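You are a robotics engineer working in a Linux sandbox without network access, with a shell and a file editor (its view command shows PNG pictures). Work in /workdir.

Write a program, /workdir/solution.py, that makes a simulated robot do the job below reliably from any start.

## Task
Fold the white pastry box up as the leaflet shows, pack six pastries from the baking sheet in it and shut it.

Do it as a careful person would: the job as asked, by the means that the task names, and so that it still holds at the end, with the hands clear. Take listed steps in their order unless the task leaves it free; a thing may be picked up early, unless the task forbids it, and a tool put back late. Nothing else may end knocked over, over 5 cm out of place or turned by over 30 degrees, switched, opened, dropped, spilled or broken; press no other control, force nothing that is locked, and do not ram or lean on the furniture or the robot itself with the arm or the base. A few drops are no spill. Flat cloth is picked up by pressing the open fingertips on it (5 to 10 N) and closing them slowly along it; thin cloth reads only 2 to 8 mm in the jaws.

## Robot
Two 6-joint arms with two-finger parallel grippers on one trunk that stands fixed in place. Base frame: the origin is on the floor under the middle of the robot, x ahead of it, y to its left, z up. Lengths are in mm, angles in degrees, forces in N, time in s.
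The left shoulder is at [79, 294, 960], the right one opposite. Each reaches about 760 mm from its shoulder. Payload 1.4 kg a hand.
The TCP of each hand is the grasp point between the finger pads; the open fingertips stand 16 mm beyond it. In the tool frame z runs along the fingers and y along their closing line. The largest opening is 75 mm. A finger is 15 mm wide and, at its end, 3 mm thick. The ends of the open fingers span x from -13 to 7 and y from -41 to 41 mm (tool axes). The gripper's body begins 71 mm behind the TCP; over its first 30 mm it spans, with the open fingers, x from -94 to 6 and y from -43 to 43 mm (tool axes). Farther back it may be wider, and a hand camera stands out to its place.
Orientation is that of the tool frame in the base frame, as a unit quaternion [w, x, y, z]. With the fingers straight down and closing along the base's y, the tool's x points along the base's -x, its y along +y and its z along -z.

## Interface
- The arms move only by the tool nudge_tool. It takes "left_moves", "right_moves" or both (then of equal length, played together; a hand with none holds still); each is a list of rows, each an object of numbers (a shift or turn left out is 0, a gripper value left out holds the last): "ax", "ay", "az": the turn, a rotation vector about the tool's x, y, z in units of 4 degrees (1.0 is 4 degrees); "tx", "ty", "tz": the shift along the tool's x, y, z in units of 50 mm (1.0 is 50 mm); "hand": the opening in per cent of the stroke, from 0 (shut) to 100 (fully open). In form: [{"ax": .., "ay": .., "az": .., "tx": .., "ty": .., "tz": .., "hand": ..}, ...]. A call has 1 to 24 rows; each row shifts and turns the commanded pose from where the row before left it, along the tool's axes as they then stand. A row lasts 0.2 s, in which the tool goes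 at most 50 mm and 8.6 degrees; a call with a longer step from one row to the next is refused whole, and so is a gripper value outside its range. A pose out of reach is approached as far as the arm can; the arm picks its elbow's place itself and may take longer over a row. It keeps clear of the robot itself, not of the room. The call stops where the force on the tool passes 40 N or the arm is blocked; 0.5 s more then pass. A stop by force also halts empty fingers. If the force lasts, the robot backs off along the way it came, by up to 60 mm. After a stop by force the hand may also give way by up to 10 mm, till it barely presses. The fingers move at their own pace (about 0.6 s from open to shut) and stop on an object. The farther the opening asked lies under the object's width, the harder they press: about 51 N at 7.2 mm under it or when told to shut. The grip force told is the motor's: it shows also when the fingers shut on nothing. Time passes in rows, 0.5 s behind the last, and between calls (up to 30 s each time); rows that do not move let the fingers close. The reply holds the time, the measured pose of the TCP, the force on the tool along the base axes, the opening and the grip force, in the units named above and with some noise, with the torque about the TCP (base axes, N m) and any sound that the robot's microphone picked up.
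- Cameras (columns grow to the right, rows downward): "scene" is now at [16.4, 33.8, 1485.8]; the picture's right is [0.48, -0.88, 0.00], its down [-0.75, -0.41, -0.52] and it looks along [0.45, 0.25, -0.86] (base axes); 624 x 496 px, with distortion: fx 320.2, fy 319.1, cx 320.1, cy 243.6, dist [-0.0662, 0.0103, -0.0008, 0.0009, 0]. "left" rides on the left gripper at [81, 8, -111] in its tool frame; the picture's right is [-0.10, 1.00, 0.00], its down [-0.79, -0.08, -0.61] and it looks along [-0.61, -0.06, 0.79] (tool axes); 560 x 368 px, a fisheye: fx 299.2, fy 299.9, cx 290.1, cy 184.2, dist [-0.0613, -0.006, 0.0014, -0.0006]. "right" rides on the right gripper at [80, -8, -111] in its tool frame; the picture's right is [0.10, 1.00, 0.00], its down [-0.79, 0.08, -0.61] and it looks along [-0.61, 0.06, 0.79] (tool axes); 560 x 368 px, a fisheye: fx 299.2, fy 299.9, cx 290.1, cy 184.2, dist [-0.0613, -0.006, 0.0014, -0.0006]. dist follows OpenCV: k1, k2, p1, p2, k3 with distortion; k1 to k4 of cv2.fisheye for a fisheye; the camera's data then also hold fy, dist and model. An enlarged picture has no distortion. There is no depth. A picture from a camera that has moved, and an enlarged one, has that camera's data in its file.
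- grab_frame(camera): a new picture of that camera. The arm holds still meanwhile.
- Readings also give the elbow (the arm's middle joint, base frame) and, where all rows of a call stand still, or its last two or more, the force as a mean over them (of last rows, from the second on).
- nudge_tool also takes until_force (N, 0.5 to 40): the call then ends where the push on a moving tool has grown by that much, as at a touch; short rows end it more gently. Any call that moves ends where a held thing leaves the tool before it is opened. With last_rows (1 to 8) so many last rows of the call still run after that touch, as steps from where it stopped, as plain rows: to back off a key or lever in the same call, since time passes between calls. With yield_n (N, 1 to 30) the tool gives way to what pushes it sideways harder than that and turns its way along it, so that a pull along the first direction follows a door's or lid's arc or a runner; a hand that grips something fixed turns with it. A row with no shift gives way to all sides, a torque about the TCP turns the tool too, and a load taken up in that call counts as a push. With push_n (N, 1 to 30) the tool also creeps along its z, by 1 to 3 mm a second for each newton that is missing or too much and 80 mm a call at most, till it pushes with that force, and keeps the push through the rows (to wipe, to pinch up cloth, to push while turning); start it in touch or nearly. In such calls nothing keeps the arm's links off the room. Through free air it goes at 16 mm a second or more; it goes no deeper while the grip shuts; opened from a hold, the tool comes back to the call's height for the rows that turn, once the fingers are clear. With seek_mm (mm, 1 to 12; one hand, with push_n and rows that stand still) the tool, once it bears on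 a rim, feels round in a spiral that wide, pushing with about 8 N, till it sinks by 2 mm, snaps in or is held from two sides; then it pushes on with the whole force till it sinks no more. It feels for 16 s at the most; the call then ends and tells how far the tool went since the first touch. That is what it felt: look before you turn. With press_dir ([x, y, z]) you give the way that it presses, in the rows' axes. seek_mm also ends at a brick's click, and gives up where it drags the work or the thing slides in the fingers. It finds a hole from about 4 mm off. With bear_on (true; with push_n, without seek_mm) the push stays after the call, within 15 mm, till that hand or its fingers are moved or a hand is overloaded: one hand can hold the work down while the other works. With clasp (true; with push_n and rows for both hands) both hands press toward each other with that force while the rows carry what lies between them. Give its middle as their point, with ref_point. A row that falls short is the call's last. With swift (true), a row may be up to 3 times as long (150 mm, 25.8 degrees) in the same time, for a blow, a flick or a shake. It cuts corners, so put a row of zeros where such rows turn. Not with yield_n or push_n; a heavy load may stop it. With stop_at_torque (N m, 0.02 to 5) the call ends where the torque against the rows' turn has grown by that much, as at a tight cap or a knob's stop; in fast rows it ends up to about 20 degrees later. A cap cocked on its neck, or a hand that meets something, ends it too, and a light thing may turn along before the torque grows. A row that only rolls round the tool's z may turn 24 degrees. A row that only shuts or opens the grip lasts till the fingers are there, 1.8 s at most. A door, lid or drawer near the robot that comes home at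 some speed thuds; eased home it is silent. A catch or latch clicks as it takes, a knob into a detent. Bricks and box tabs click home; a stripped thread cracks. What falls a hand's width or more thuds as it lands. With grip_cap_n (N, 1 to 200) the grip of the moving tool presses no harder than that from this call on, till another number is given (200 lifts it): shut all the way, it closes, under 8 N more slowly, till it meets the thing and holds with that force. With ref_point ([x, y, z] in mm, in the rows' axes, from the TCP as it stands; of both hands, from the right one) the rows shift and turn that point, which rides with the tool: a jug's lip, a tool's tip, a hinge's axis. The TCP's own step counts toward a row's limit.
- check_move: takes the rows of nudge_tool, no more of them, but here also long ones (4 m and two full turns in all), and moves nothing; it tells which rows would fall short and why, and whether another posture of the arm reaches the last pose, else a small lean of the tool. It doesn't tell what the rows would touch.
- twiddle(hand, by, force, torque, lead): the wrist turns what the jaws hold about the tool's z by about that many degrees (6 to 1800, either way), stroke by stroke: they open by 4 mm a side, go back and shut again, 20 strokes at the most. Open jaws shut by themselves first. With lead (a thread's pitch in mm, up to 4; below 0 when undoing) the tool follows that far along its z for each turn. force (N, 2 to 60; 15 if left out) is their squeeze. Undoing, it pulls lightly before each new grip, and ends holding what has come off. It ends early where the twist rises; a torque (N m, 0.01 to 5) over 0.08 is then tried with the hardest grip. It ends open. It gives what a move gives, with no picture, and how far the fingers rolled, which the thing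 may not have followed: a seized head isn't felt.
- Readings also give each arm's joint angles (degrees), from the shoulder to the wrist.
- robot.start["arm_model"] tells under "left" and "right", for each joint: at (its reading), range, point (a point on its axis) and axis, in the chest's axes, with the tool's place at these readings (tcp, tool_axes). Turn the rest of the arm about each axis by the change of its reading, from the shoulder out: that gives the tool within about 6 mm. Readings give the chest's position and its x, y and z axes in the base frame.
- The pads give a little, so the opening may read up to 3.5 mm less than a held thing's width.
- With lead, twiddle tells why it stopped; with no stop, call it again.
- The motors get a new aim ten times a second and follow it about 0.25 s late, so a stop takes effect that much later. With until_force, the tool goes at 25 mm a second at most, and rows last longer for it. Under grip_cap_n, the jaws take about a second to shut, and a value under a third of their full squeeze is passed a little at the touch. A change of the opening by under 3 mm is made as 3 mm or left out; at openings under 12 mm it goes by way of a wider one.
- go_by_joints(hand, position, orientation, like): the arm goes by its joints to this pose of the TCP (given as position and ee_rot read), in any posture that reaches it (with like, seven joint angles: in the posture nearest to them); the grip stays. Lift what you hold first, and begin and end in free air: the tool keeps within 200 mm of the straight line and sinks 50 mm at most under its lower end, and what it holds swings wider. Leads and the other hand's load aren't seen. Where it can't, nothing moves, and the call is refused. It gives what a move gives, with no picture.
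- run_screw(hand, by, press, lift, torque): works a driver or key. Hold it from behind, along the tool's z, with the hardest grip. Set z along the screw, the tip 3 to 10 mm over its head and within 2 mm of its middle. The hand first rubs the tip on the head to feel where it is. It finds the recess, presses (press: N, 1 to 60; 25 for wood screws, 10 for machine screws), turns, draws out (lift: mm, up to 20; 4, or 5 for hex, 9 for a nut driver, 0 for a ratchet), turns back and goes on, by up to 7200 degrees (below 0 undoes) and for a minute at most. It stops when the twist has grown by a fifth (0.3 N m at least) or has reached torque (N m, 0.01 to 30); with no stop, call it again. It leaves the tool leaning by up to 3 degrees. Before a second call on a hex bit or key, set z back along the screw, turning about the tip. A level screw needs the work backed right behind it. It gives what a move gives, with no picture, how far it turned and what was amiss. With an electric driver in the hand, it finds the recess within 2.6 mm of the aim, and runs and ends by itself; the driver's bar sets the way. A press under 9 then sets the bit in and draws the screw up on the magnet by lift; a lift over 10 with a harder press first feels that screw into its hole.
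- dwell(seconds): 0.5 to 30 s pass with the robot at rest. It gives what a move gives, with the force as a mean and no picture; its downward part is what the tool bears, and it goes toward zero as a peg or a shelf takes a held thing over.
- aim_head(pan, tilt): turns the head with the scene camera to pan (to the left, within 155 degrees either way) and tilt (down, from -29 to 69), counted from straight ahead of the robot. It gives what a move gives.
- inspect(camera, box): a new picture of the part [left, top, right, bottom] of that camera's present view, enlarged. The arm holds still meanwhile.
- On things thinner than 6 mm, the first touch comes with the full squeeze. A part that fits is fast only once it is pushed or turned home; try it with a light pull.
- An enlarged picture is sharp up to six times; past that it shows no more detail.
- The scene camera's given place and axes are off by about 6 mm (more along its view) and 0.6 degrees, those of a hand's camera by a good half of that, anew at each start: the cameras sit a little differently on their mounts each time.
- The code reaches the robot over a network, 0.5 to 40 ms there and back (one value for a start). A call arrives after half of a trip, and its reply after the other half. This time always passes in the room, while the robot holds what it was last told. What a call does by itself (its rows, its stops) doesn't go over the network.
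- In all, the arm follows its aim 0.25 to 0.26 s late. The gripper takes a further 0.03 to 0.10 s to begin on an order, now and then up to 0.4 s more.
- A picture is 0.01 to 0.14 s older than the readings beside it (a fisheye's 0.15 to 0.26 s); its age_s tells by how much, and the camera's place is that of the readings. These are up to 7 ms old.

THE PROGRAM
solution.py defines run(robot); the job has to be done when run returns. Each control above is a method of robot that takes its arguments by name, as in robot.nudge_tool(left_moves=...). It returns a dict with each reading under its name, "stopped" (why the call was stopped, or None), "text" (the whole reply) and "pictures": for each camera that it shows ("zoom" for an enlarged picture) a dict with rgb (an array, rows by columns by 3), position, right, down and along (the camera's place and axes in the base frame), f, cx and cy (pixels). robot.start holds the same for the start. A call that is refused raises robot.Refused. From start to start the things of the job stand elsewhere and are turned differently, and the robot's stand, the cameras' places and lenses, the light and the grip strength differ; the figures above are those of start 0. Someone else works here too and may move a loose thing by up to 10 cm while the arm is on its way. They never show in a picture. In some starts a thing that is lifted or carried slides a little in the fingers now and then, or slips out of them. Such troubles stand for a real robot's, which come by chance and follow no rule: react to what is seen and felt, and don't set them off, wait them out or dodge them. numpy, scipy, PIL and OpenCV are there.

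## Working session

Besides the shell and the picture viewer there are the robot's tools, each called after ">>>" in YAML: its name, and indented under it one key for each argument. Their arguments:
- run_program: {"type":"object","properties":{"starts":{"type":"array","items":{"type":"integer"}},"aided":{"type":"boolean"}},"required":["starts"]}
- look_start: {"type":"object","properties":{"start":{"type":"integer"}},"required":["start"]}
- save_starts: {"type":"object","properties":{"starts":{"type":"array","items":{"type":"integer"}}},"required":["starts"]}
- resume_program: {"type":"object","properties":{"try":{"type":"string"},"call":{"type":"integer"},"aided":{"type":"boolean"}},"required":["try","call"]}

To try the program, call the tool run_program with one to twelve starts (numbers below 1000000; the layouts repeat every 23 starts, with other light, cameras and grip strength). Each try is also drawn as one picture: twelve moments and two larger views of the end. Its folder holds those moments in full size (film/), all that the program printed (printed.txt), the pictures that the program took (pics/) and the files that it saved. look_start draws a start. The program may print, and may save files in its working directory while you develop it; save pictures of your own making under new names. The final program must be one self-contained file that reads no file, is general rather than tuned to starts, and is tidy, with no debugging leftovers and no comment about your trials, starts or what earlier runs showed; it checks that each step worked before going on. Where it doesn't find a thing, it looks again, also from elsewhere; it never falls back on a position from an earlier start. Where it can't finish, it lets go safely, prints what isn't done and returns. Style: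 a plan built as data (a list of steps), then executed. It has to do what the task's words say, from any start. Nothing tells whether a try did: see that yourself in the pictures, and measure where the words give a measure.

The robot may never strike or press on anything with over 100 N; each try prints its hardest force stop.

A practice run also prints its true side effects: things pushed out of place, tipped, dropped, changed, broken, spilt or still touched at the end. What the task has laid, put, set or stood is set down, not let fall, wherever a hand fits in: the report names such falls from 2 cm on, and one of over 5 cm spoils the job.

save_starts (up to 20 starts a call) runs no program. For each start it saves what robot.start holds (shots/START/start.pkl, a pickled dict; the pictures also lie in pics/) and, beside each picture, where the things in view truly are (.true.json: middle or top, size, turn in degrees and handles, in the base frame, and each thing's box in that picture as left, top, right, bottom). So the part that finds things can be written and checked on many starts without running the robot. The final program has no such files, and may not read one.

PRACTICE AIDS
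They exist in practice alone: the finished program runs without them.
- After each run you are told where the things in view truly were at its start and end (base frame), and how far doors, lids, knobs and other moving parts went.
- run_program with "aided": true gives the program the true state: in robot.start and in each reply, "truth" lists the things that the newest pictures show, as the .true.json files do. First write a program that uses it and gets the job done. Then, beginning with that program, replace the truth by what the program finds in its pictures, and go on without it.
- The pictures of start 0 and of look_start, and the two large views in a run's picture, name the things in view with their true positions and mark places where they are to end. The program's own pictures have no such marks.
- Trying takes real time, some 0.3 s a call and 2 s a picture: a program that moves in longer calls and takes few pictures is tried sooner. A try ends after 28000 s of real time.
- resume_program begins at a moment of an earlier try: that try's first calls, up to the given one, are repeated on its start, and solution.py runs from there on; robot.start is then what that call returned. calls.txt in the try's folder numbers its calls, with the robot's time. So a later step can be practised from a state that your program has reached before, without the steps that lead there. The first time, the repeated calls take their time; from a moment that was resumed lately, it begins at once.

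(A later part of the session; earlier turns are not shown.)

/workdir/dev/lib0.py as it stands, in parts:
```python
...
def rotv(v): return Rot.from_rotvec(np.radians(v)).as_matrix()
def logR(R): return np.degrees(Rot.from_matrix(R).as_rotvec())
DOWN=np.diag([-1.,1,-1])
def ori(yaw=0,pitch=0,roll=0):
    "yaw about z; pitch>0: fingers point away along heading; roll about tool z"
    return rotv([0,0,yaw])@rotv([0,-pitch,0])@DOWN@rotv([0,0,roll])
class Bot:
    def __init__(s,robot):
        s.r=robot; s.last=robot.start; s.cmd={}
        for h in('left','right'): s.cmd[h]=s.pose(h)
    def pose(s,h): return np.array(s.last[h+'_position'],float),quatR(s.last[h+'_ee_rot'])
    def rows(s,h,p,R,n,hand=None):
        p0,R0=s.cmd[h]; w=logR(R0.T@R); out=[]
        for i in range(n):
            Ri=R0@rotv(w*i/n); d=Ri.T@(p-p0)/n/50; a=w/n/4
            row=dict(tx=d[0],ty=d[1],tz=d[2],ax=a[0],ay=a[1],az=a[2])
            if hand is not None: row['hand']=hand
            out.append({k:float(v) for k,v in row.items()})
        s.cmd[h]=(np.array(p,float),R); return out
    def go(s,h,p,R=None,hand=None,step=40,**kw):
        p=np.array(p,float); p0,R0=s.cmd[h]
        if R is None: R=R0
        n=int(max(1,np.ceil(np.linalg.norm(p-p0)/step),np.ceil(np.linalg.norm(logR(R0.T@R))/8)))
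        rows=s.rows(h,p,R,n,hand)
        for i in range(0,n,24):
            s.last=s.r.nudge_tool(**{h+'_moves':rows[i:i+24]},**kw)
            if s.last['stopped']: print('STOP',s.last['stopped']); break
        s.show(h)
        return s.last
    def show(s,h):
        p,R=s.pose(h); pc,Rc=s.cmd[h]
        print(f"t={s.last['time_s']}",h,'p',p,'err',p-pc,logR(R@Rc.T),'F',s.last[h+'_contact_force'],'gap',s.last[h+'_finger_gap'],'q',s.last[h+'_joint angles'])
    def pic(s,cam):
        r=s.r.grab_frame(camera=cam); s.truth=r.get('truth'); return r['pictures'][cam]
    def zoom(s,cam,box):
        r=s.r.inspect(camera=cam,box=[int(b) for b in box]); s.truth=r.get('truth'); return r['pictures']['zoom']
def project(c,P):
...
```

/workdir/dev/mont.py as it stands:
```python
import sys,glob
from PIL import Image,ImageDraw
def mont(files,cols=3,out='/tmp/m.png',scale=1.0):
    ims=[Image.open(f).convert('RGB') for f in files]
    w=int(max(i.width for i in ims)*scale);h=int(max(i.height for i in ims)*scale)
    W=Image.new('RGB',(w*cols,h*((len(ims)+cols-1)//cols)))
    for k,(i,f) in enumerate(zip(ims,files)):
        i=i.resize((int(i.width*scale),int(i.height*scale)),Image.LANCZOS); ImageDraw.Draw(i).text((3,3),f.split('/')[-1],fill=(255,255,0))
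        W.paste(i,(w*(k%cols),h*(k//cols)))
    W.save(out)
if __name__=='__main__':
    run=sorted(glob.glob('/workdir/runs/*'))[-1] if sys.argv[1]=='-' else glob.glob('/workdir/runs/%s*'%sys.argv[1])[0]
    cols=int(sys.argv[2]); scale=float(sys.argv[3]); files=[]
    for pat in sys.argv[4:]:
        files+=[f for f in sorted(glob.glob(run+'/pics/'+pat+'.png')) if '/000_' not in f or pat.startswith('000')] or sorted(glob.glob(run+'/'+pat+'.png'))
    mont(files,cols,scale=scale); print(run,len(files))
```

>>> run_program:
  starts: [14]
  aided: true

```text
start 14: the program ran to its end; ended at 18 s after 25 calls; force stops 0; side effects: none; picture: runs/006_start14/film.png
truly, at the start (base frame, mm): white pastry box middle [467.0, 156.0, 741.0], turned -84.0 degrees; pastry middle [574.0, -159.0, 753.0], turned -93.0 degrees; white pastry box inside top [469.0, 156.0, 743.0], turned -84.0 degrees; pastry middle [468.0, -189.0, 753.0], turned -143.0 degrees; pastry middle [430.0, -257.0, 753.0], turned 101.0 degrees; pastry middle [506.0, -121.0, 753.0], turned 125.0 degrees; pastry middle [498.0, -295.0, 753.0], turned -166.0 degrees; pastry middle [536.0, -227.0, 753.0], turned 95.0 degrees; white pastry box inner wall middle [320.0, 140.0, 741.0], turned to 0.0 degrees (shut 90.0, open 0.0); white pastry box wall top middle [345.0, 142.0, 741.0], turned to -0.0 degrees (shut 90.0, open 0.0); white pastry box front wall middle [369.0, 145.0, 741.0], turned to -0.0 degrees (shut 90.0, open 0.0); white pastry box right front ear middle [381.0, 23.0, 741.0], turned to -0.0 degrees (shut 90.0, open 0.0); baking sheet middle [502.0, -208.0, 744.0], turned -119.0 degrees; white pastry box left front ear middle [354.0, 267.0, 741.0], turned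 to -0.0 degrees (shut 90.0, open 0.0); white pastry box right side middle [480.0, 33.0, 741.0], turned to 0.0 degrees (shut 90.0, open 0.0); white pastry box left side middle [454.0, 278.0, 741.0], turned to 0.0 degrees (shut 90.0, open 0.0)
truly, at the end (base frame, mm): white pastry box middle [467.0, 156.0, 741.0], turned -84.0 degrees; pastry middle [574.0, -159.0, 753.0], turned -93.0 degrees; white pastry box inside top [469.0, 156.0, 743.0], turned -84.0 degrees; pastry middle [468.0, -189.0, 753.0], turned -143.0 degrees; pastry middle [430.0, -257.0, 753.0], turned 101.0 degrees; pastry middle [506.0, -121.0, 753.0], turned 125.0 degrees; pastry middle [498.0, -295.0, 753.0], turned -166.0 degrees; pastry middle [536.0, -227.0, 753.0], turned 95.0 degrees; white pastry box right front ear middle [381.0, 23.0, 741.0], turned to -0.0 degrees (shut 90.0, open 0.0); white pastry box front wall middle [369.0, 145.0, 741.0], turned to -0.0 degrees (shut 90.0, open 0.0); white pastry box wall top middle [345.0, 142.0, 741.0], turned to -0.0 degrees (shut 90.0, open 0.0); white pastry box right side middle [480.0, 33.0, 741.0], turned to 0.0 degrees (shut 90.0, open 0.0); white pastry box inner wall middle [320.0, 140.0, 741.0], turned to 0.0 degrees (shut 90.0, open 0.0); white pastry box right back ear middle [577.0, 44.0, 741.0], turned to 0.0 degrees (shut 90.0, open 0.0); white pastry box back wall middle [565.0, 166.0, 741.0], turned to -0.0 degrees (shut 90.0, open 0.0); white pastry box left front ear middle [354.0, 267.0, 741.0], turned to -0.0 degrees (shut 90.0, open 0.0)
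truly, parts that move: white pastry box inner wall turns from 90 (shut) to 0 (open) degrees: 0 at the start, 0 to 0 on the way, 0 at the end; white pastry box wall top turns from 90 (shut) to 0 (open) degrees: -0 at the start, -0 to -0 on the way, -0 at the end; white pastry box front wall turns from 90 (shut) to 0 (open) degrees: -0 at the start, -0 to -0 on the way, -0 at the end; white pastry box right front ear turns from 90 (shut) to 0 (open) degrees: -0 at the start, -0 to -0 on the way, -0 at the end; white pastry box left front ear turns from 90 (shut) to 0 (open) degrees: -0 at the start, -0 to -0 on the way, -0 at the end; white pastry box right side turns from 90 (shut) to 0 (open) degrees: 0 at the start, 0 to 0 on the way, 0 at the end; white pastry box left side turns from 90 (shut) to 0 (open) degrees: 0 at the start, 0 to 0 on the way, 0 at the end; white pastry box back wall turns from 90 (shut) to 0 (open) degrees: -0 at the start, -0 to -0 on the way, -0 at the end
t=2.0 right p [ 247.9 -449.5 1001.5] err [-2.1  0.5  1.5] [-0.6  0.5  0. ] F [-2.4, 2.1, -1.7] gap 75.0 q [-32.6, 1.0, 0.0, 98.7, 80.4, 90.3, -32.7]
t=4.7 left p [ 380.4   59.3 1002.8] err [ 0.4 -0.7  2.8] [ 0.1 -0.8  0.4] F [-1.2, 0.3, 0.7] gap 0.0 q [12.8, 10.4, 0.0, 126.7, -24.0, 20.6, 31.1]
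t=5.4 left p [ 380.4   59.2 1002.8] err [ 0.4 -0.8  2.8] [ 0.1 -0.8  0.4] F [0.1, -0.9, 1.2] gap 0.0 q [12.8, 10.4, 0.0, 126.8, -24.1, 20.6, 31.1]
t=6.8 left p [ 378.5   59.4 1000.1] err [-1.5 -0.6  0.1] [ 0.1 -0.1 -0.1] F [-0.9, -0.9, 0.1] gap 75.0 q [12.8, 10.7, 0.0, 126.7, -23.3, 20.2, 30.8]
t=7.6 left p [ 378.5   59.4 1000.1] err [-1.5 -0.6  0.1] [ 0.1 -0.1 -0.1] F [0.0, -0.3, 0.2] gap 75.0 q [12.8, 10.7, 0.0, 126.7, -23.3, 20.2, 30.8]
t=10.6 left p [381.1  60.2 999.8] err [ 1.1  0.2 -0.2] [ 0.7 -0.5 -0.3] F [0.8, 0.0, 0.5] gap 0.0 q [11.7, 18.3, 0.0, 133.1, -34.0, 19.1, 116.9]
t=11.3 left p [380.9  60.2 999.5] err [ 0.9  0.2 -0.5] [ 0.9 -0.5 -0.4] F [1.7, -0.9, -0.7] gap 0.0 q [11.7, 18.3, 0.0, 133.2, -34.1, 19.1, 116.9]
t=12.7 left p [380.1  60.6 999.4] err [ 0.1  0.6 -0.6] [ 0.7 -0.1 -0.3] F [0.6, -0.5, -0.1] gap 74.7 q [11.6, 18.3, 0.0, 133.5, -34.6, 19.0, 117.5]
t=13.4 left p [380.1  60.6 999.4] err [ 0.1  0.6 -0.6] [ 0.7 -0.1 -0.3] F [1.1, -0.7, -0.2] gap 74.7 q [11.6, 18.3, 0.0, 133.5, -34.6, 19.0, 117.5]
t=14.8 left p [379.8  60.4 998.9] err [-0.2  0.4 -1.1] [  9.2 -88.5 -13.3] F [0.4, 0.2, -0.3] gap 0.0 q [11.6, 18.3, 0.0, 133.5, -34.2, 19.0, 117.5]
t=15.5 left p [379.8  60.4 998.9] err [-0.2  0.4 -1.1] [  9.2 -88.5 -13.3] F [1.4, -0.9, -0.6] gap 0.0 q [11.6, 18.3, 0.0, 133.5, -34.2, 19.0, 117.5]
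t=16.7 left p [380.1  60.7 998.7] err [ 0.1  0.7 -1.3] [  9.4 -88.5 -13.2] F [0.4, -0.2, 0.1] gap 74.8 q [11.6, 18.3, 0.0, 133.5, -34.2, 19.0, 117.4]
t=17.4 left p [380.1  60.7 998.7] err [ 0.1  0.7 -1.3] [  9.4 -88.5 -13.2] F [1.0, -0.4, -0.4] gap 74.8 q [11.6, 18.3, 0.0, 133.5, -34.2, 19.0, 117.4]
```

```bash
cd /workdir/dev; cat > v1.py <<'E'
from lib0 import *
out=pickle.load(open('../runs/006_start14/fing.pkl','rb'))
ims=[]
for k in [0,2,3,4,6,7]:
    c,(p,R),g=out[k]
    im=np.clip((c['rgb']/255.)**0.6*255,0,255).astype(np.uint8).copy()
    ax=0 if k<4 else 1
    big=k in(3,7); st=50 if big else 10
    A=np.arange(-150,151,50) if big else (np.arange(-90,31,10) if ax==0 else np.arange(-70,71,10))
    Z=np.arange(-250,51,50) if big else np.arange(-100,31,10)
    def P(a,z):
        v=np.zeros(3); v[ax]=a; v[2]=z
        return tuple(int(round(x)) for x in project(c,p+R@v)[0])
    for a in A: cv2.line(im,P(a,Z[0]),P(a,Z[-1]),(255,0,0) if a==0 else (0,200,0),1); cv2.putText(im,str(a),P(a,Z[-1]),0,.35,(0,0,255))
    for z in Z: cv2.line(im,P(A[0],z),P(A[-1],z),(255,0,0) if z==0 else (0,200,0),1); cv2.putText(im,str(z),P(A[-1],z),0,.3,(0,0,255))
    ims.append(im)
cv2.imwrite('/tmp/m.png',np.vstack([np.hstack(ims[:3]),np.hstack(ims[3:])])[...,::-1])
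E
python3 v1.py
```

```text
(no output)
```

View /tmp/m.png

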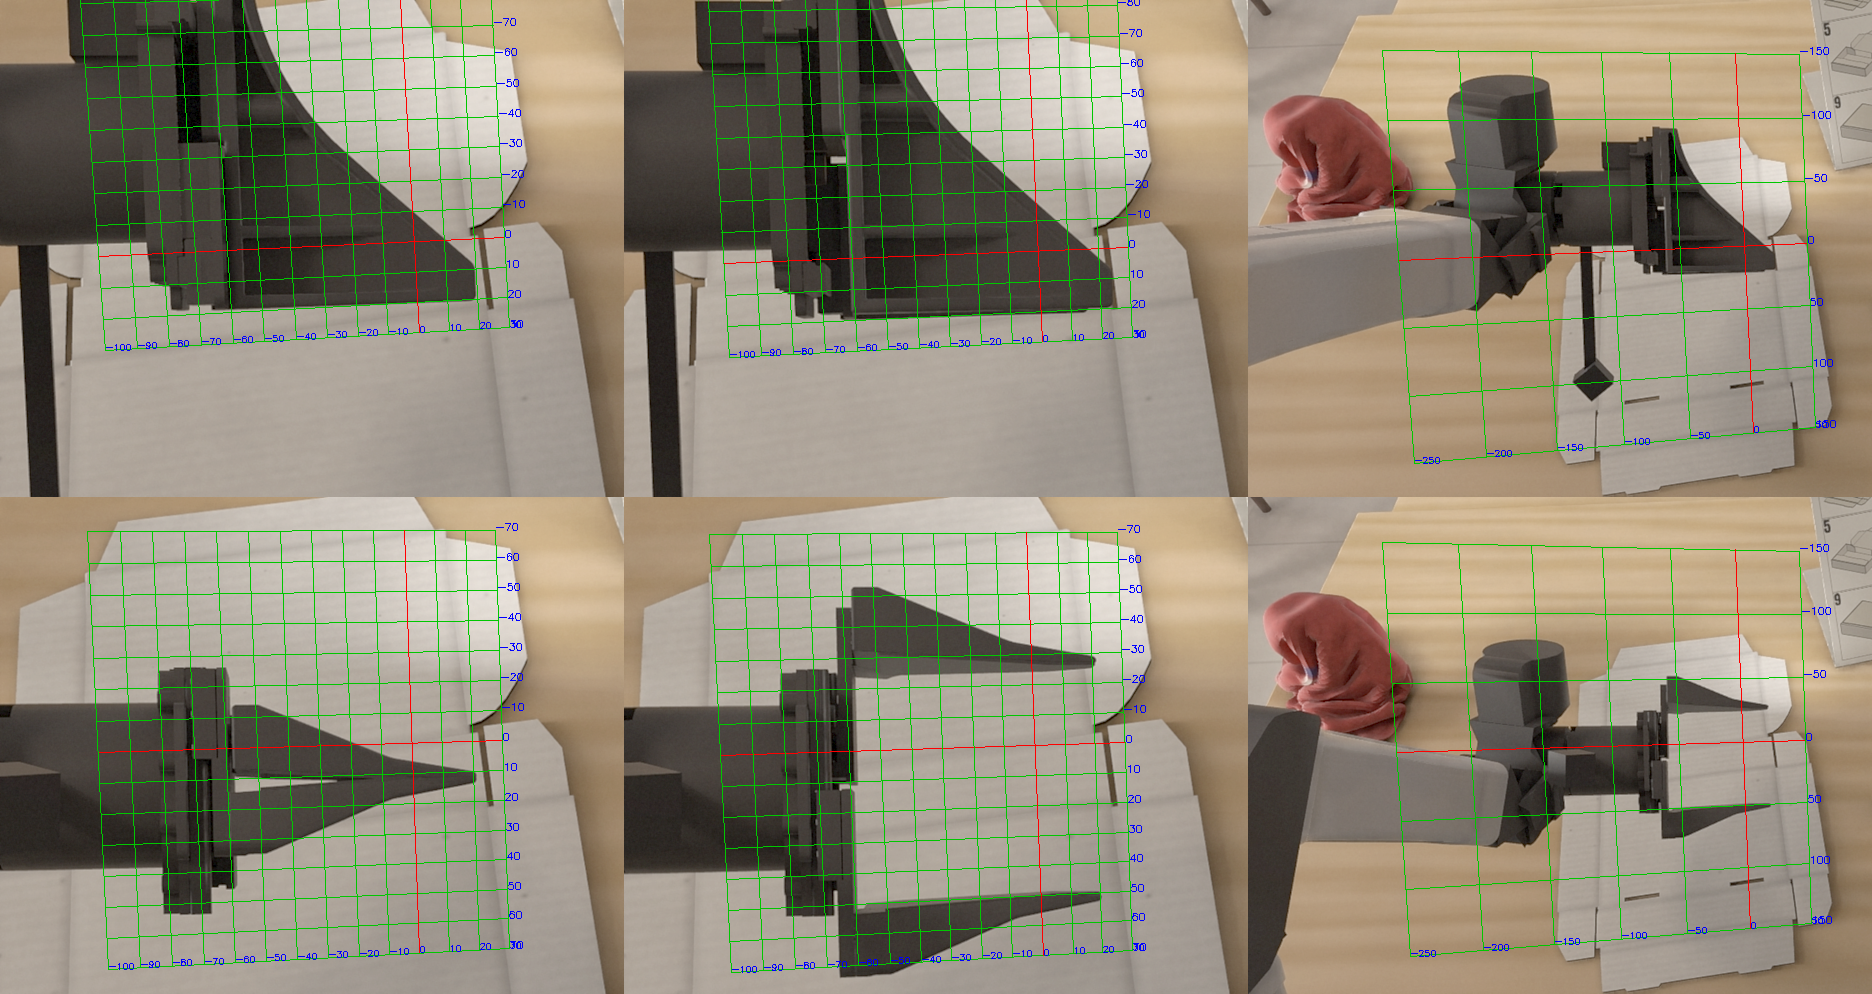

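```bash
cd /workdir/dev; cat >> lib0.py <<'E'
def angles(tr):
    return {t['name'][17:]:t['now'] for t in tr if 'now' in t}
def boxof(tr):
    for t in tr:
        if t['name']=='white pastry box': return t
E
cat > e2.py <<'E'
def run(robot):
    b=Bot(robot)
    sc=robot.start['pictures']['scene']
    bx=boxof(robot.start['truth']); B=rotv([0,0,bx['yaw']]); o=np.array(bx['centre'][:2]+[740.])
    W=lambda u,v,z: o+B@np.array([u,v,z])
    def z(p,w=50):
        u=project(sc,p)[0]; c=b.zoom('scene',[u[0]-w,u[1]-w*.8,u[0]+w,u[1]+w*.8]); print(angles(b.truth),boxof(b.truth))
    hd=bx['yaw']+90
    def tip(h,p,R,**k): return b.go(h,np.array(p)-R@[0,0,16],R,**k)
    RL=ori(hd)
    tip('left',W(-20,0,40),RL,hand=100)
    for zz in (20,12,8,4,0,-4,-8,-12):
        tip('left',W(-20,0,zz),RL)
    RR=rotv([0,0,hd])@rotv([30,0,0])@DOWN
    tip('right',W(170,0,120),RR,hand=0)
    for zz in (20,10,5,0,-4):
        tip('right',W(170,0,zz),RR)
    z(W(150,0,0)); b.pic('right')
    for u in (160,155,150,146,142,138,134):
        tip('right',W(u,0,-4),RR)
    z(W(150,0,0)); b.pic('right')
    for u,zz in ((134,2),(134,8),(131,14),(126,20),(118,26),(108,30),(98,30)):
        tip('right',W(u,0,zz),RR)
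        z(W(130,0,0))
    tip('right',W(150,0,50),RR)
    z(W(130,0,0))
E
cat lib0.py e2.py > ../solution.py
```

```text
(no output)
```

>>> run_program:
  starts: [14]
  aided: true

```text
start 14: the program ran to its end; ended at 26 s after 42 calls; force stops 0; side effects: bake box is still touched; picture: runs/007_start14/film.png
truly, at the start (base frame, mm): white pastry box middle [467.0, 156.0, 741.0], turned -84.0 degrees; pastry middle [574.0, -159.0, 753.0], turned -93.0 degrees; white pastry box inside top [469.0, 156.0, 743.0], turned -84.0 degrees; pastry middle [468.0, -189.0, 753.0], turned -143.0 degrees; pastry middle [430.0, -257.0, 753.0], turned 101.0 degrees; pastry middle [506.0, -121.0, 753.0], turned 125.0 degrees; pastry middle [498.0, -295.0, 753.0], turned -166.0 degrees; pastry middle [536.0, -227.0, 753.0], turned 95.0 degrees; white pastry box inner wall middle [320.0, 140.0, 741.0], turned to 0.0 degrees (shut 90.0, open 0.0); white pastry box wall top middle [345.0, 142.0, 741.0], turned to -0.0 degrees (shut 90.0, open 0.0); white pastry box front wall middle [369.0, 145.0, 741.0], turned to -0.0 degrees (shut 90.0, open 0.0); white pastry box right front ear middle [381.0, 23.0, 741.0], turned to -0.0 degrees (shut 90.0, open 0.0); baking sheet middle [502.0, -208.0, 744.0], turned -119.0 degrees; white pastry box left front ear middle [354.0, 267.0, 741.0], turned to -0.0 degrees (shut 90.0, open 0.0); white pastry box right side middle [480.0, 33.0, 741.0], turned to 0.0 degrees (shut 90.0, open 0.0); white pastry box left side middle [454.0, 278.0, 741.0], turned to 0.0 degrees (shut 90.0, open 0.0)
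truly, at the end (base frame, mm): white pastry box middle [467.0, 156.0, 741.0], turned -84.0 degrees; pastry middle [574.0, -159.0, 753.0], turned -93.0 degrees; white pastry box inside top [469.0, 156.0, 743.0], turned -84.0 degrees; pastry middle [468.0, -189.0, 753.0], turned -143.0 degrees; pastry middle [430.0, -257.0, 753.0], turned 101.0 degrees; pastry middle [506.0, -121.0, 753.0], turned 125.0 degrees; pastry middle [498.0, -295.0, 753.0], turned -166.0 degrees; pastry middle [536.0, -227.0, 753.0], turned 95.0 degrees; white pastry box right side middle [480.0, 33.0, 741.0], turned to 0.0 degrees (shut 90.0, open 0.0); white pastry box back wall middle [565.0, 166.0, 741.0], turned to 0.0 degrees (shut 90.0, open 0.0); white pastry box left side middle [454.0, 278.0, 741.0], turned to 0.0 degrees (shut 90.0, open 0.0); white pastry box front wall middle [369.0, 145.0, 741.0], turned to -0.0 degrees (shut 90.0, open 0.0); white pastry box right back ear middle [577.0, 44.0, 741.0], turned to 0.0 degrees (shut 90.0, open 0.0); white pastry box right front ear middle [381.0, 23.0, 742.0], turned to -0.0 degrees (shut 90.0, open 0.0); white pastry box wall top middle [345.0, 142.0, 741.0], turned to 0.0 degrees (shut 90.0, open 0.0); white pastry box left back ear middle [551.0, 288.0, 741.0], turned to 0.0 degrees (shut 90.0, open 0.0)
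truly, parts that move: white pastry box inner wall turns from 90 (shut) to 0 (open) degrees: 0 at the start, 0 to 0 on the way, 0 at the end; white pastry box wall top turns from 90 (shut) to 0 (open) degrees: -0 at the start, -0 to -0 on the way, 0 at the end; white pastry box front wall turns from 90 (shut) to 0 (open) degrees: -0 at the start, -0 to -0 on the way, -0 at the end; white pastry box right front ear turns from 90 (shut) to 0 (open) degrees: -0 at the start, -0 to -0 on the way, -0 at the end; white pastry box left front ear turns from 90 (shut) to 0 (open) degrees: -0 at the start, -0 to -0 on the way, -0 at the end; white pastry box right side turns from 90 (shut) to 0 (open) degrees: 0 at the start, 0 to 0 on the way, 0 at the end; white pastry box left side turns from 90 (shut) to 0 (open) degrees: 0 at the start, 0 to 0 on the way, 0 at the end; white pastry box back wall turns from 90 (shut) to 0 (open) degrees: -0 at the start, -0 to -0 on the way, 0 at the end
.0, 'front wall': -0.0, 'right front ear': -0.0, 'wall top': 0.0, 'left back ear': 0.0} {'name': 'white pastry box', 'centre': [467.0, 156.0, 741.0], 'size': [203.0, 153.0, 3.0], 'yaw': -84.0, 'tilt': 0, 'foot_top_z': [740.0, 743.0]}
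t=22.6 right p [481.5  20.1 770.6] err [ 0.5 -2.6 -3.3] [-0.3 -0.2 -0.1] F [1.5, 0.0, -0.9] gap 0.0 q [27.1, 71.8, 0.0, 44.5, 51.9, 62.5, 24.0]
{'right side': 0.0, 'back wall': 0.0, 'left side': 0.0, 'right back ear': 0.0, 'front wall': -0.0, 'right front ear': -0.0, 'wall top': 0.0, 'left back ear': 0.0} {'name': 'white pastry box', 'centre': [467.0, 156.0, 741.0], 'size': [203.0, 153.0, 3.0], 'yaw': -84.0, 'tilt': 0, 'foot_top_z': [740.0, 743.0]}
t=23.5 right p [481.7  29.5 781.5] err [ 1.5 -1.2  1.6] [ 0.1 -0.4 -0.1] F [-9.2, -4.8, 1.3] gap 0.0 q [28.0, 72.0, 0.0, 41.8, 53.7, 62.6, 25.0]
{'right side': 0.0, 'back wall': 0.0, 'left side': 0.0, 'right back ear': 0.0, 'front wall': -0.0, 'right front ear': -0.0, 'wall top': 0.0, 'left back ear': 0.0} {'name': 'white pastry box', 'centre': [467.0, 156.0, 741.0], 'size': [203.0, 153.0, 3.0], 'yaw': -84.0, 'tilt': 0, 'foot_top_z': [740.0, 743.0]}
t=24.3 right p [480.3  39.6 786. ] err [ 1.2 -1.   2.1] [ 0.1 -0.3 -0. ] F [-7.8, -4.8, 1.4] gap 0.0 q [29.0, 73.3, 0.0, 38.1, 55.6, 62.6, 26.0]
{'right side': 0.0, 'back wall': 0.0, 'left side': 0.0, 'front wall': -0.0, 'right back ear': 0.0, 'right front ear': -0.0, 'wall top': 0.0, 'left back ear': 0.0} {'name': 'white pastry box', 'centre': [467.0, 156.0, 741.0], 'size': [203.0, 153.0, 3.0], 'yaw': -84.0, 'tilt': 0, 'foot_top_z': [740.0, 743.0]}
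t=25.1 right p [479.3  49.5 786.3] err [ 1.2 -1.1  2.4] [ 0.2 -0.3 -0. ] F [3.1, 1.6, -1.1] gap 0.0 q [29.9, 75.1, 0.0, 34.5, 56.8, 62.7, 27.1]
{'right side': 0.0, 'back wall': 0.0, 'left side': 0.0, 'front wall': -0.0, 'right back ear': 0.0, 'right front ear': -0.0, 'wall top': 0.0, 'left back ear': 0.0} {'name': 'white pastry box', 'centre': [467.0, 156.0, 741.0], 'size': [203.0, 153.0, 3.0], 'yaw': -84.0, 'tilt': 0, 'foot_top_z': [740.0, 743.0]}
t=26.1 right p [484.1  -0.2 803.7] err [ 0.6  0.9 -0.2] [-0.4  0.2 -0.1] F [5.3, 2.6, 0.1] gap 0.0 q [25.0, 67.3, 0.0, 45.8, 56.4, 62.1, 21.9]
{'right side': 0.0, 'back wall': 0.0, 'left side': 0.0, 'front wall': -0.0, 'right back ear': 0.0, 'right front ear': -0.0, 'wall top': 0.0, 'left back ear': 0.0} {'name': 'white pastry box', 'centre': [467.0, 156.0, 741.0], 'size': [203.0, 153.0, 3.0], 'yaw': -84.0, 'tilt': 0, 'foot_top_z': [740.0, 743.0]}
```

```bash
cd /workdir/dev; grep '^t=' ../runs/007*/printed.txt | cut -c1-125; python3 mont.py 007 4 0.75 '*zoom' '*right'
```

```text
t=2.2 left p [464.2 175.  800.1] err [-0.7 -0.9  4.1] [-0.1 -0.2  0.2] F [-5.5, 1.1, -0.2] gap 75.0 q [15.0, 51.1, 0.0, 72.4,
t=2.9 left p [467.1 173.6 780.5] err [ 2.2 -2.3  4.5] [-0.1 -0.5  0.2] F [3.6, -0.5, -0.2] gap 75.0 q [15.1, 53.4, 0.0, 72.7,
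t=3.6 left p [466.  174.8 772. ] err [ 1.1 -1.1  4. ] [-0.1 -0.2  0.3] F [-0.4, 0.6, 0.7] gap 75.0 q [15.0, 54.2, 0.0, 73.5, 
t=4.4 left p [466.3 175.2 768. ] err [ 1.4 -0.7  4. ] [-0.1 -0.2  0.3] F [-0.3, -0.4, -0.7] gap 75.0 q [14.9, 54.6, 0.0, 73.6
t=5.1 left p [466.7 174.8 763.4] err [ 1.8 -1.1  3.4] [-0.1 -0.2  0.2] F [0.5, -0.2, 0.8] gap 75.0 q [15.0, 55.2, 0.0, 73.7, 
t=5.8 left p [466.3 175.1 759.3] err [ 1.4 -0.8  3.3] [-0.1 -0.2  0.3] F [0.3, -0.2, 1.0] gap 75.0 q [14.9, 55.5, 0.0, 74.0, 
t=6.6 left p [466.1 174.3 758.8] err [ 1.2 -1.6  6.8] [-0.1 -0.2  0.2] F [-4.8, 1.5, 1.6] gap 75.0 q [15.0, 55.6, 0.0, 74.0, 
t=7.3 left p [466.4 174.2 758.5] err [ 1.5 -1.7 10.5] [-0.2 -0.4  0.2] F [-0.3, 0.4, 4.9] gap 74.8 q [15.0, 55.6, 0.0, 74.0, 
t=8.0 left p [466.7 175.  758.1] err [ 1.8 -0.9 14.1] [-0.2 -0.4  0.2] F [-0.7, 0.8, 5.0] gap 74.8 q [14.9, 55.7, 0.0, 74.0, 
t=10.2 right p [485.  -22.7 871.6] err [-0.6 -1.7 -2.3] [-0.3 -0.2  0. ] F [-7.3, -2.5, -1.2] gap 0.0 q [22.7, 61.8, 0.0, 41.
t=11.3 right p [487.4 -21.8 776.5] err [ 1.8 -0.8  2.6] [-0.1 -0.5 -0.1] F [0.6, 0.4, -0.2] gap 0.0 q [22.7, 67.1, 0.0, 52.5,
t=12.0 right p [485.7 -21.6 764.8] err [ 0.1 -0.6  0.9] [-0.2 -0.3 -0.1] F [2.8, 1.3, 0.9] gap 0.0 q [22.8, 68.0, 0.0, 53.4, 
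t=12.8 right p [485.6 -21.4 760.4] err [-0.  -0.4  1.5] [-0.3 -0.3 -0.1] F [-6.1, -2.5, 1.6] gap 0.0 q [22.8, 68.5, 0.0, 53.5
t=13.5 right p [485.2 -21.9 756.4] err [-0.4 -0.9  2.5] [-0.3 -0.2 -0.1] F [-4.2, -1.6, 1.6] gap 0.0 q [22.8, 69.0, 0.0, 53.4
t=14.2 right p [484.8 -21.  756. ] err [-0.8  0.   6.1] [-0.3 -0.2 -0.1] F [-8.1, -3.2, 2.8] gap 0.0 q [22.9, 69.1, 0.0, 53.4
t=15.0 right p [485.  -18.8 756.1] err [ 0.4 -7.7  6.2] [-0.4  0.4 -0.7] F [-8.4, -5.8, 4.1] gap 0.0 q [23.1, 69.8, 0.0, 52.0
t=15.8 right p [486.4 -13.9 756.2] err [ 2.4 -7.8  6.3] [-0.5  0.2 -0.6] F [-4.5, -3.6, 3.0] gap 0.0 q [23.6, 70.3, 0.0, 50.8
t=16.5 right p [486.7  -7.7 756.4] err [ 3.2 -6.6  6.5] [-0.4 -0.4 -0.6] F [-8.4, -5.9, 4.3] gap 0.0 q [24.2, 70.6, 0.0, 50.2
t=17.2 right p [484.8   0.6 757.1] err [ 1.7 -2.2  7.2] [-0.4 -0.4 -0.2] F [-3.6, -1.4, 0.8] gap 0.0 q [25.1, 70.9, 0.0, 49.4
t=18.0 right p [484.7   1.6 756.6] err [ 2.  -5.2  6.7] [-0.4 -0.2 -0.5] F [-7.5, -5.4, 3.8] gap 0.0 q [25.2, 71.4, 0.0, 48.6
t=18.7 right p [485.6   3.1 757.2] err [ 3.3 -7.7  7.3] [-0.5  0.1 -0.6] F [-2.9, -4.0, 3.5] gap 0.0 q [25.3, 71.9, 0.0, 47.3
t=19.4 right p [484.4  13.  757.5] err [ 2.6 -1.8  7.6] [-0.2 -0.8 -0.1] F [-2.0, -1.3, 0.8] gap 0.0 q [26.4, 72.2, 0.0, 46.7
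t=20.2 right p [484.3  12.8 757.9] err [ 2.5 -2.   2. ] [-0.3 -0.6 -0.1] F [-3.9, -1.9, 0.4] gap 0.0 q [26.4, 72.1, 0.0, 46.7
t=21.0 right p [483.3  12.7 760.4] err [ 1.5 -2.1 -1.5] [-0.4 -0.3 -0. ] F [-2.2, -0.4, 0.5] gap 0.0 q [26.4, 72.1, 0.0, 46.3
t=21.8 right p [481.3  15.5 763.6] err [-0.2 -2.3 -4.3] [-0.5  0.1 -0.2] F [-0.8, -1.3, -0.5] gap 0.0 q [26.7, 72.0, 0.0, 45.
t=22.6 right p [481.5  20.1 770.6] err [ 0.5 -2.6 -3.3] [-0.3 -0.2 -0.1] F [1.5, 0.0, -0.9] gap 0.0 q [27.1, 71.8, 0.0, 44.5,
t=23.5 right p [481.7  29.5 781.5] err [ 1.5 -1.2  1.6] [ 0.1 -0.4 -0.1] F [-9.2, -4.8, 1.3] gap 0.0 q [28.0, 72.0, 0.0, 41.8
t=24.3 right p [480.3  39.6 786. ] err [ 1.2 -1.   2.1] [ 0.1 -0.3 -0. ] F [-7.8, -4.8, 1.4] gap 0.0 q [29.0, 73.3, 0.0, 38.1
t=25.1 right p [479.3  49.5 786.3] err [ 1.2 -1.1  2.4] [ 0.2 -0.3 -0. ] F [3.1, 1.6, -1.1] gap 0.0 q [29.9, 75.1, 0.0, 34.5,
t=26.1 right p [484.1  -0.2 803.7] err [ 0.6  0.9 -0.2] [-0.4  0.2 -0.1] F [5.3, 2.6, 0.1] gap 0.0 q [25.0, 67.3, 0.0, 45.8, 
/workdir/runs/007_start14 12
```

View /tmp/m.png

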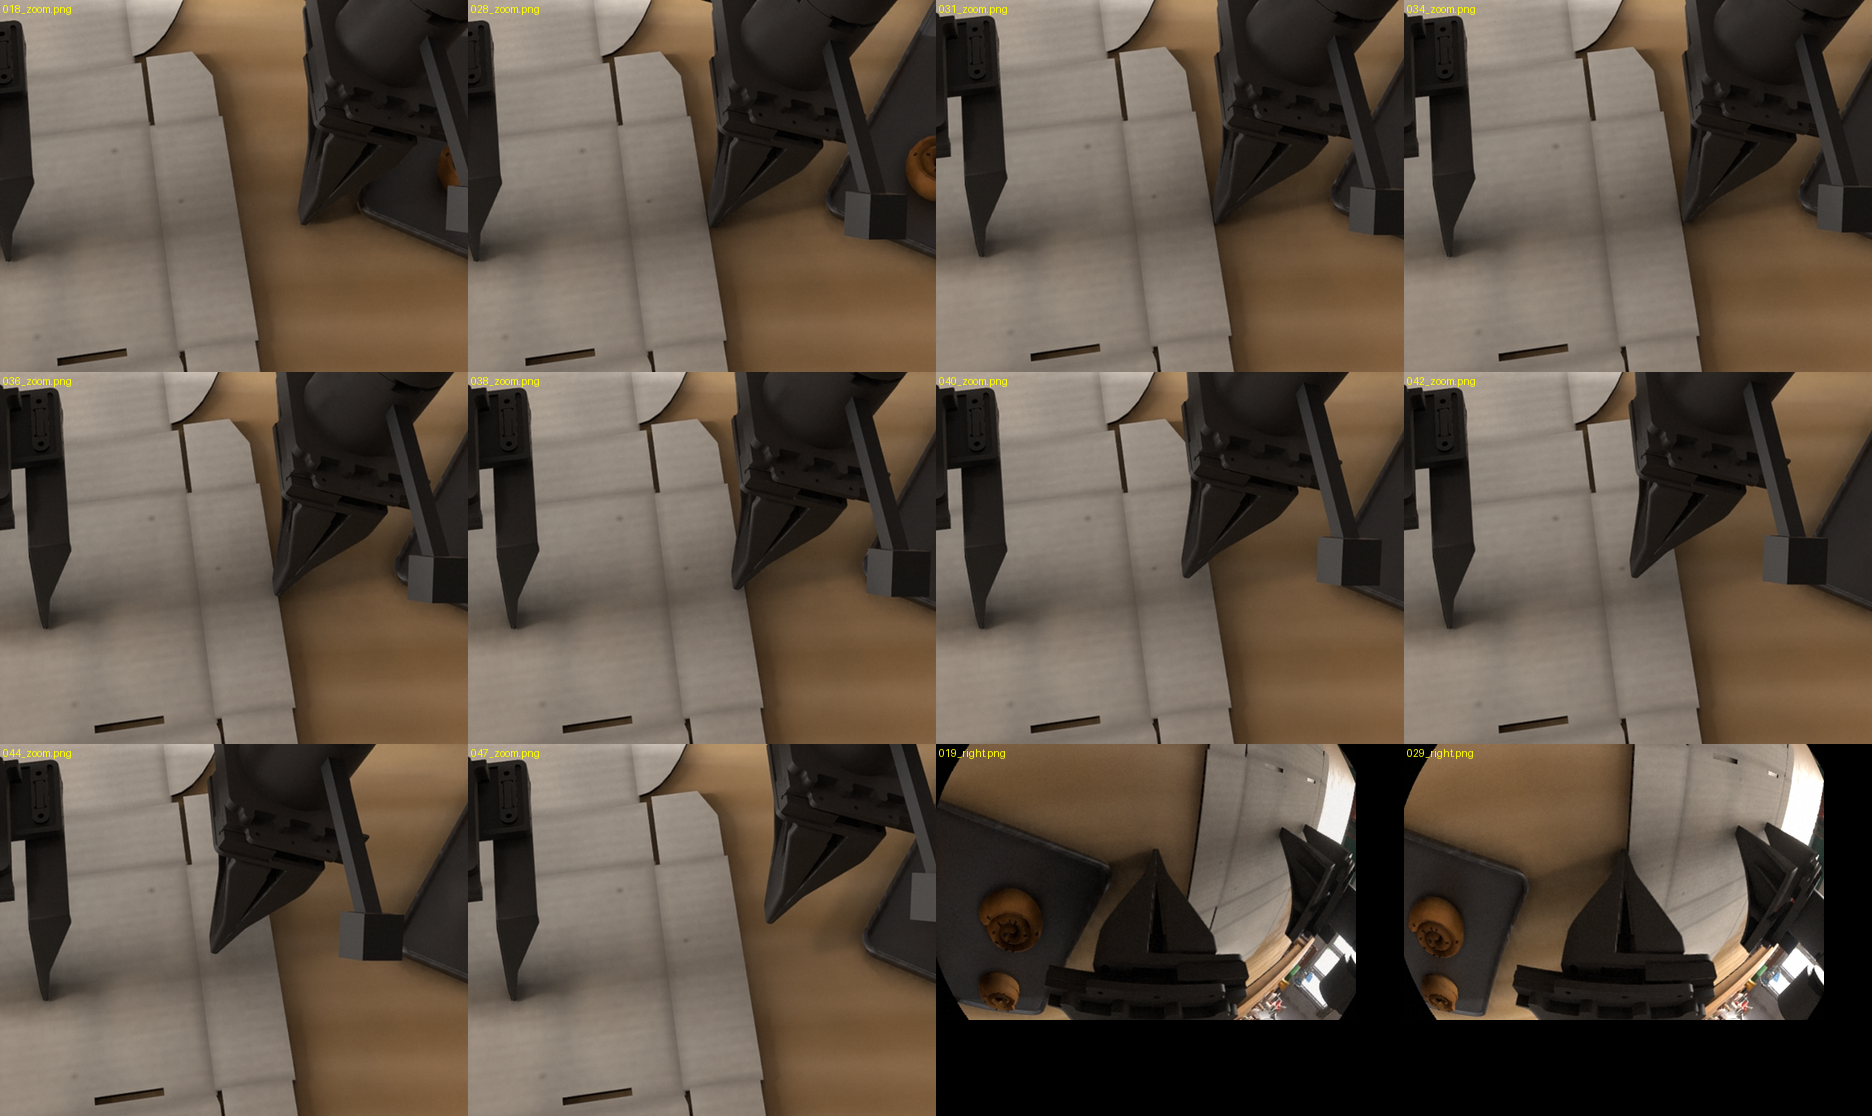

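```bash
cd /workdir/dev; python3 - <<'E'
s=open('lib0.py').read()
s=s.replace("""print(f"t={s.last['time_s']}",h,'p',p,'err',p-pc,logR(R@Rc.T),'F',s.last[h+'_contact_force'],'gap',s.last[h+'_finger_gap'],'q',s.last[h+'_joint angles'])""",
"""LOG.write(' '.join(str(x) for x in (f"t={s.last['time_s']}",h,'p',p,'err',p-pc,logR(R@Rc.T),'F',s.last[h+'_contact_force'],'gap',s.last[h+'_finger_gap'],'q',s.last[h+'_joint angles']))+'\\n'); LOG.flush()""")
s=s.replace("class Bot:","def log(*a): LOG.write(' '.join(str(x) for x in a)+'\\n'); LOG.flush()\nclass Bot:").replace("s.r=robot; s.last","global LOG; LOG=open('log.txt','w')\n        s.r=robot; s.last")
open('lib0.py','w').write(s)
E
cat > e2.py <<'E'
def run(robot):
    b=Bot(robot)
    sc=robot.start['pictures']['scene']
    bx=boxof(robot.start['truth']); B=rotv([0,0,bx['yaw']]); o=np.array(bx['centre'][:2]+[740.])
    W=lambda u,v,z: o+B@np.array([u,v,z])
    def z(p,w=50):
        u=project(sc,p)[0]; c=b.zoom('scene',[u[0]-w,u[1]-w*.8,u[0]+w,u[1]+w*.8]); t=boxof(b.truth); log({k:v for k,v in angles(b.truth).items() if abs(v)>0},t['centre'],t['yaw'],t['tilt'])
    hd=bx['yaw']+90
    def tip(h,p,R,**k): return b.go(h,np.array(p)-R@[0,0,16],R,**k)
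    RL=ori(hd)
    tip('left',W(-20,0,40),RL,hand=100)
    for zz in (0,-20,-35):
        tip('left',W(-20,0,zz),RL)
    RR=rotv([0,0,hd])@rotv([30,0,0])@DOWN
    tip('right',W(150,0,120),RR,hand=0)
    for zz in (20,-3):
        tip('right',W(150,0,zz),RR)
    for u in (135,128,122,116):
        tip('right',W(u,0,-3),RR)
    z(W(150,0,0)); b.pic('right')
    for u,zz in ((116,6),(116,12),(114,18),(110,24),(104,28),(95,30),(85,30),(75,30)):
        tip('right',W(u,0,zz),RR)
        z(W(130,0,0))
    tip('right',W(150,0,50),RR)
    z(W(130,0,0))
E
cat lib0.py e2.py > ../solution.py
```

```text
(no output)
```

>>> run_program:
  starts: [14]
  aided: true

```text
start 14: the program ran to its end; ended at 19 s after 31 calls; force stops 0; side effects: bake box is still touched; picture: runs/008_start14/film.png
truly, at the start (base frame, mm): white pastry box middle [467.0, 156.0, 741.0], turned -84.0 degrees; pastry middle [574.0, -159.0, 753.0], turned -93.0 degrees; white pastry box inside top [469.0, 156.0, 743.0], turned -84.0 degrees; pastry middle [468.0, -189.0, 753.0], turned -143.0 degrees; pastry middle [430.0, -257.0, 753.0], turned 101.0 degrees; pastry middle [506.0, -121.0, 753.0], turned 125.0 degrees; pastry middle [498.0, -295.0, 753.0], turned -166.0 degrees; pastry middle [536.0, -227.0, 753.0], turned 95.0 degrees; white pastry box inner wall middle [320.0, 140.0, 741.0], turned to 0.0 degrees (shut 90.0, open 0.0); white pastry box wall top middle [345.0, 142.0, 741.0], turned to -0.0 degrees (shut 90.0, open 0.0); white pastry box front wall middle [369.0, 145.0, 741.0], turned to -0.0 degrees (shut 90.0, open 0.0); white pastry box right front ear middle [381.0, 23.0, 741.0], turned to -0.0 degrees (shut 90.0, open 0.0); baking sheet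 middle [502.0, -208.0, 744.0], turned -119.0 degrees; white pastry box left front ear middle [354.0, 267.0, 741.0], turned to -0.0 degrees (shut 90.0, open 0.0); white pastry box right side middle [480.0, 33.0, 741.0], turned to 0.0 degrees (shut 90.0, open 0.0); white pastry box left side middle [454.0, 278.0, 741.0], turned to 0.0 degrees (shut 90.0, open 0.0)
truly, at the end (base frame, mm): white pastry box middle [467.0, 156.0, 741.0], turned -84.0 degrees; pastry middle [574.0, -159.0, 753.0], turned -93.0 degrees; white pastry box inside top [469.0, 156.0, 743.0], turned -84.0 degrees; pastry middle [468.0, -189.0, 753.0], turned -143.0 degrees; pastry middle [430.0, -257.0, 753.0], turned 101.0 degrees; pastry middle [506.0, -121.0, 753.0], turned 125.0 degrees; pastry middle [498.0, -295.0, 753.0], turned -166.0 degrees; pastry middle [536.0, -227.0, 753.0], turned 95.0 degrees; white pastry box right side middle [480.0, 33.0, 741.0], turned to -0.0 degrees (shut 90.0, open 0.0); white pastry box back wall middle [565.0, 166.0, 741.0], turned to 0.0 degrees (shut 90.0, open 0.0); white pastry box left side middle [454.0, 278.0, 741.0], turned to 0.0 degrees (shut 90.0, open 0.0); white pastry box front wall middle [369.0, 145.0, 741.0], turned to -0.0 degrees (shut 90.0, open 0.0); white pastry box right back ear middle [577.0, 44.0, 742.0], turned to 0.0 degrees (shut 90.0, open 0.0); white pastry box wall top middle [345.0, 142.0, 742.0], turned to -0.0 degrees (shut 90.0, open 0.0); white pastry box right front ear middle [381.0, 23.0, 742.0], turned to 0.0 degrees (shut 90.0, open 0.0); white pastry box left back ear middle [551.0, 288.0, 741.0], turned to 0.0 degrees (shut 90.0, open 0.0)
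truly, parts that move: white pastry box inner wall turns from 90 (shut) to 0 (open) degrees: 0 at the start, 0 to 0 on the way, -0 at the end; white pastry box wall top turns from 90 (shut) to 0 (open) degrees: -0 at the start, -0 to -0 on the way, -0 at the end; white pastry box front wall turns from 90 (shut) to 0 (open) degrees: -0 at the start, -0 to -0 on the way, -0 at the end; white pastry box right front ear turns from 90 (shut) to 0 (open) degrees: -0 at the start, -0 to -0 on the way, 0 at the end; white pastry box left front ear turns from 90 (shut) to 0 (open) degrees: -0 at the start, -0 to -0 on the way, -0 at the end; white pastry box right side turns from 90 (shut) to 0 (open) degrees: 0 at the start, 0 to 0 on the way, -0 at the end; white pastry box left side turns from 90 (shut) to 0 (open) degrees: 0 at the start, 0 to 0 on the way, 0 at the end; white pastry box back wall turns from 90 (shut) to 0 (open) degrees: -0 at the start, -0 to -0 on the way, 0 at the end
```

```bash
cd /workdir/dev; cut -c1-115 $(ls -d ../runs/* | tail -1)/log.txt; python3 mont.py - 4 0.6 '*zoom' '*right'
```

```text
t=2.2 left p [465.1 174.4 799.6] err [ 0.2 -1.5  3.6] [-0.2 -0.2 -0. ] F [-5.7, 1.2, -0.2] gap 75.0 q [15.0, 51.3, 
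t=2.9 left p [467.1 174.9 759.6] err [ 2.2 -1.   3.6] [-0.2 -0.2 -0. ] F [-3.2, 0.6, 0.4] gap 75.0 q [14.9, 55.7, 0
t=3.6 left p [467.5 174.9 757.5] err [ 2.6 -1.  21.5] [-0.4 -0.3 -0.2] F [-3.9, 1.3, 7.0] gap 74.8 q [14.8, 56.0, 0
t=4.4 left p [467.2 174.5 756. ] err [ 2.3 -1.4 35. ] [-0.7 -0.2 -0.3] F [-1.2, 1.6, 12.9] gap 74.8 q [14.8, 56.1, 
t=6.7 right p [488.3  -1.5 875.2] err [ 4.8 -0.4  1.3] [ 0.1 -0.8 -0. ] F [1.2, 0.9, 0.3] gap 0.0 q [24.7, 66.1, 0.
t=7.9 right p [487.6   1.  780.5] err [4.1 2.1 6.6] [ 0.2 -1.1 -0.1] F [4.4, 1.4, -0.3] gap 0.0 q [25.0, 68.8, 0.0,
t=8.7 right p [484.7  -2.8 756.5] err [ 1.2 -1.7  5.6] [ 0.1 -0.1 -0.3] F [1.5, -0.3, 3.1] gap 0.0 q [24.7, 70.8, 0
t=9.4 right p [484.6   9.5 757.7] err [ 2.7 -4.3  6.8] [ 0.1 -0.2 -0.4] F [1.5, 0.2, -0.4] gap 0.0 q [25.9, 72.0, 0
t=10.1 right p [483.4  14.  757.2] err [ 2.2 -6.7  6.3] [-0.1  0.3 -0.5] F [-3.9, -3.9, 3.0] gap 0.0 q [26.4, 73.0,
t=10.9 right p [483.3  14.7 757.3] err [  2.7 -12.    6.4] [-0.7  0.5 -0.8] F [-3.0, -5.0, 3.3] gap 0.0 q [26.6, 73
t=11.6 right p [483.3  15.6 757.2] err [  3.3 -17.1   6.3] [-1.6  0.8 -1. ] F [-8.9, -9.2, 3.8] gap 0.0 q [26.8, 74
{} [467.0, 156.0, 741.0] -84.0 0
t=12.4 right p [483.5  15.5 758.4] err [  3.5 -17.2  -1.5] [-1.6  0.7 -1. ] F [1.3, -4.2, 1.9] gap 0.0 q [26.8, 74.
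{} [467.0, 156.0, 741.0] -84.0 0
t=13.2 right p [483.8  15.9 759.4] err [  3.8 -16.8  -6.5] [-2.   0.4 -0.9] F [9.1, -0.9, -1.0] gap 0.0 q [26.9, 74
{} [467.0, 156.0, 741.0] -84.0 0
t=13.9 right p [477.2  31.2 766.3] err [-2.6 -3.5 -5.6] [-1.2  0.3  0.2] F [-7.9, -3.2, 0.5] gap 0.0 q [28.6, 73.9,
{} [467.0, 156.0, 741.0] -84.0 0
t=14.7 right p [480.4  34.8 773.7] err [ 1.1 -3.8 -4.2] [-0.6 -0.3 -0.2] F [-4.7, -2.5, 0.6] gap 0.0 q [28.7, 73.8,
{} [467.0, 156.0, 741.0] -84.0 0
t=15.5 right p [481.7  42.5 783.8] err [ 3.  -2.1  1.9] [-0.2 -0.9 -0.2] F [-3.4, -1.7, 0.7] gap 0.0 q [29.3, 73.8,
{} [467.0, 156.0, 741.0] -84.0 0
t=16.3 right p [479.8  51.6 784.2] err [ 2.  -2.   0.3] [-0.1 -0.5 -0.1] F [-5.9, -1.9, 0.5] gap 0.0 q [30.2, 75.9,
{} [467.0, 156.0, 741.0] -84.0 0
t=17.0 right p [477.   61.  781.8] err [ 0.3 -2.5 -2.1] [-0.1 -0.2 -0.1] F [-6.0, -3.7, 0.1] gap 0.0 q [31.1, 78.2,
{} [467.0, 156.0, 741.0] -84.0 0
t=17.8 right p [477.1  73.8 785. ] err [1.4 0.3 1.1] [ 0.4 -0.6  0.1] F [-3.1, -1.9, 0.2] gap 0.0 q [32.2, 83.1, 0.
{} [467.0, 156.0, 741.0] -84.0 0
t=18.8 right p [481.5   0.4 798. ] err [-2.   1.5 -5.9] [-0.6  0.8 -0.3] F [7.0, 3.8, -0.4] gap 0.0 q [25.2, 67.9, 
{} [467.0, 156.0, 741.0] -84.0 0
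/workdir/runs/008_start14 11
```

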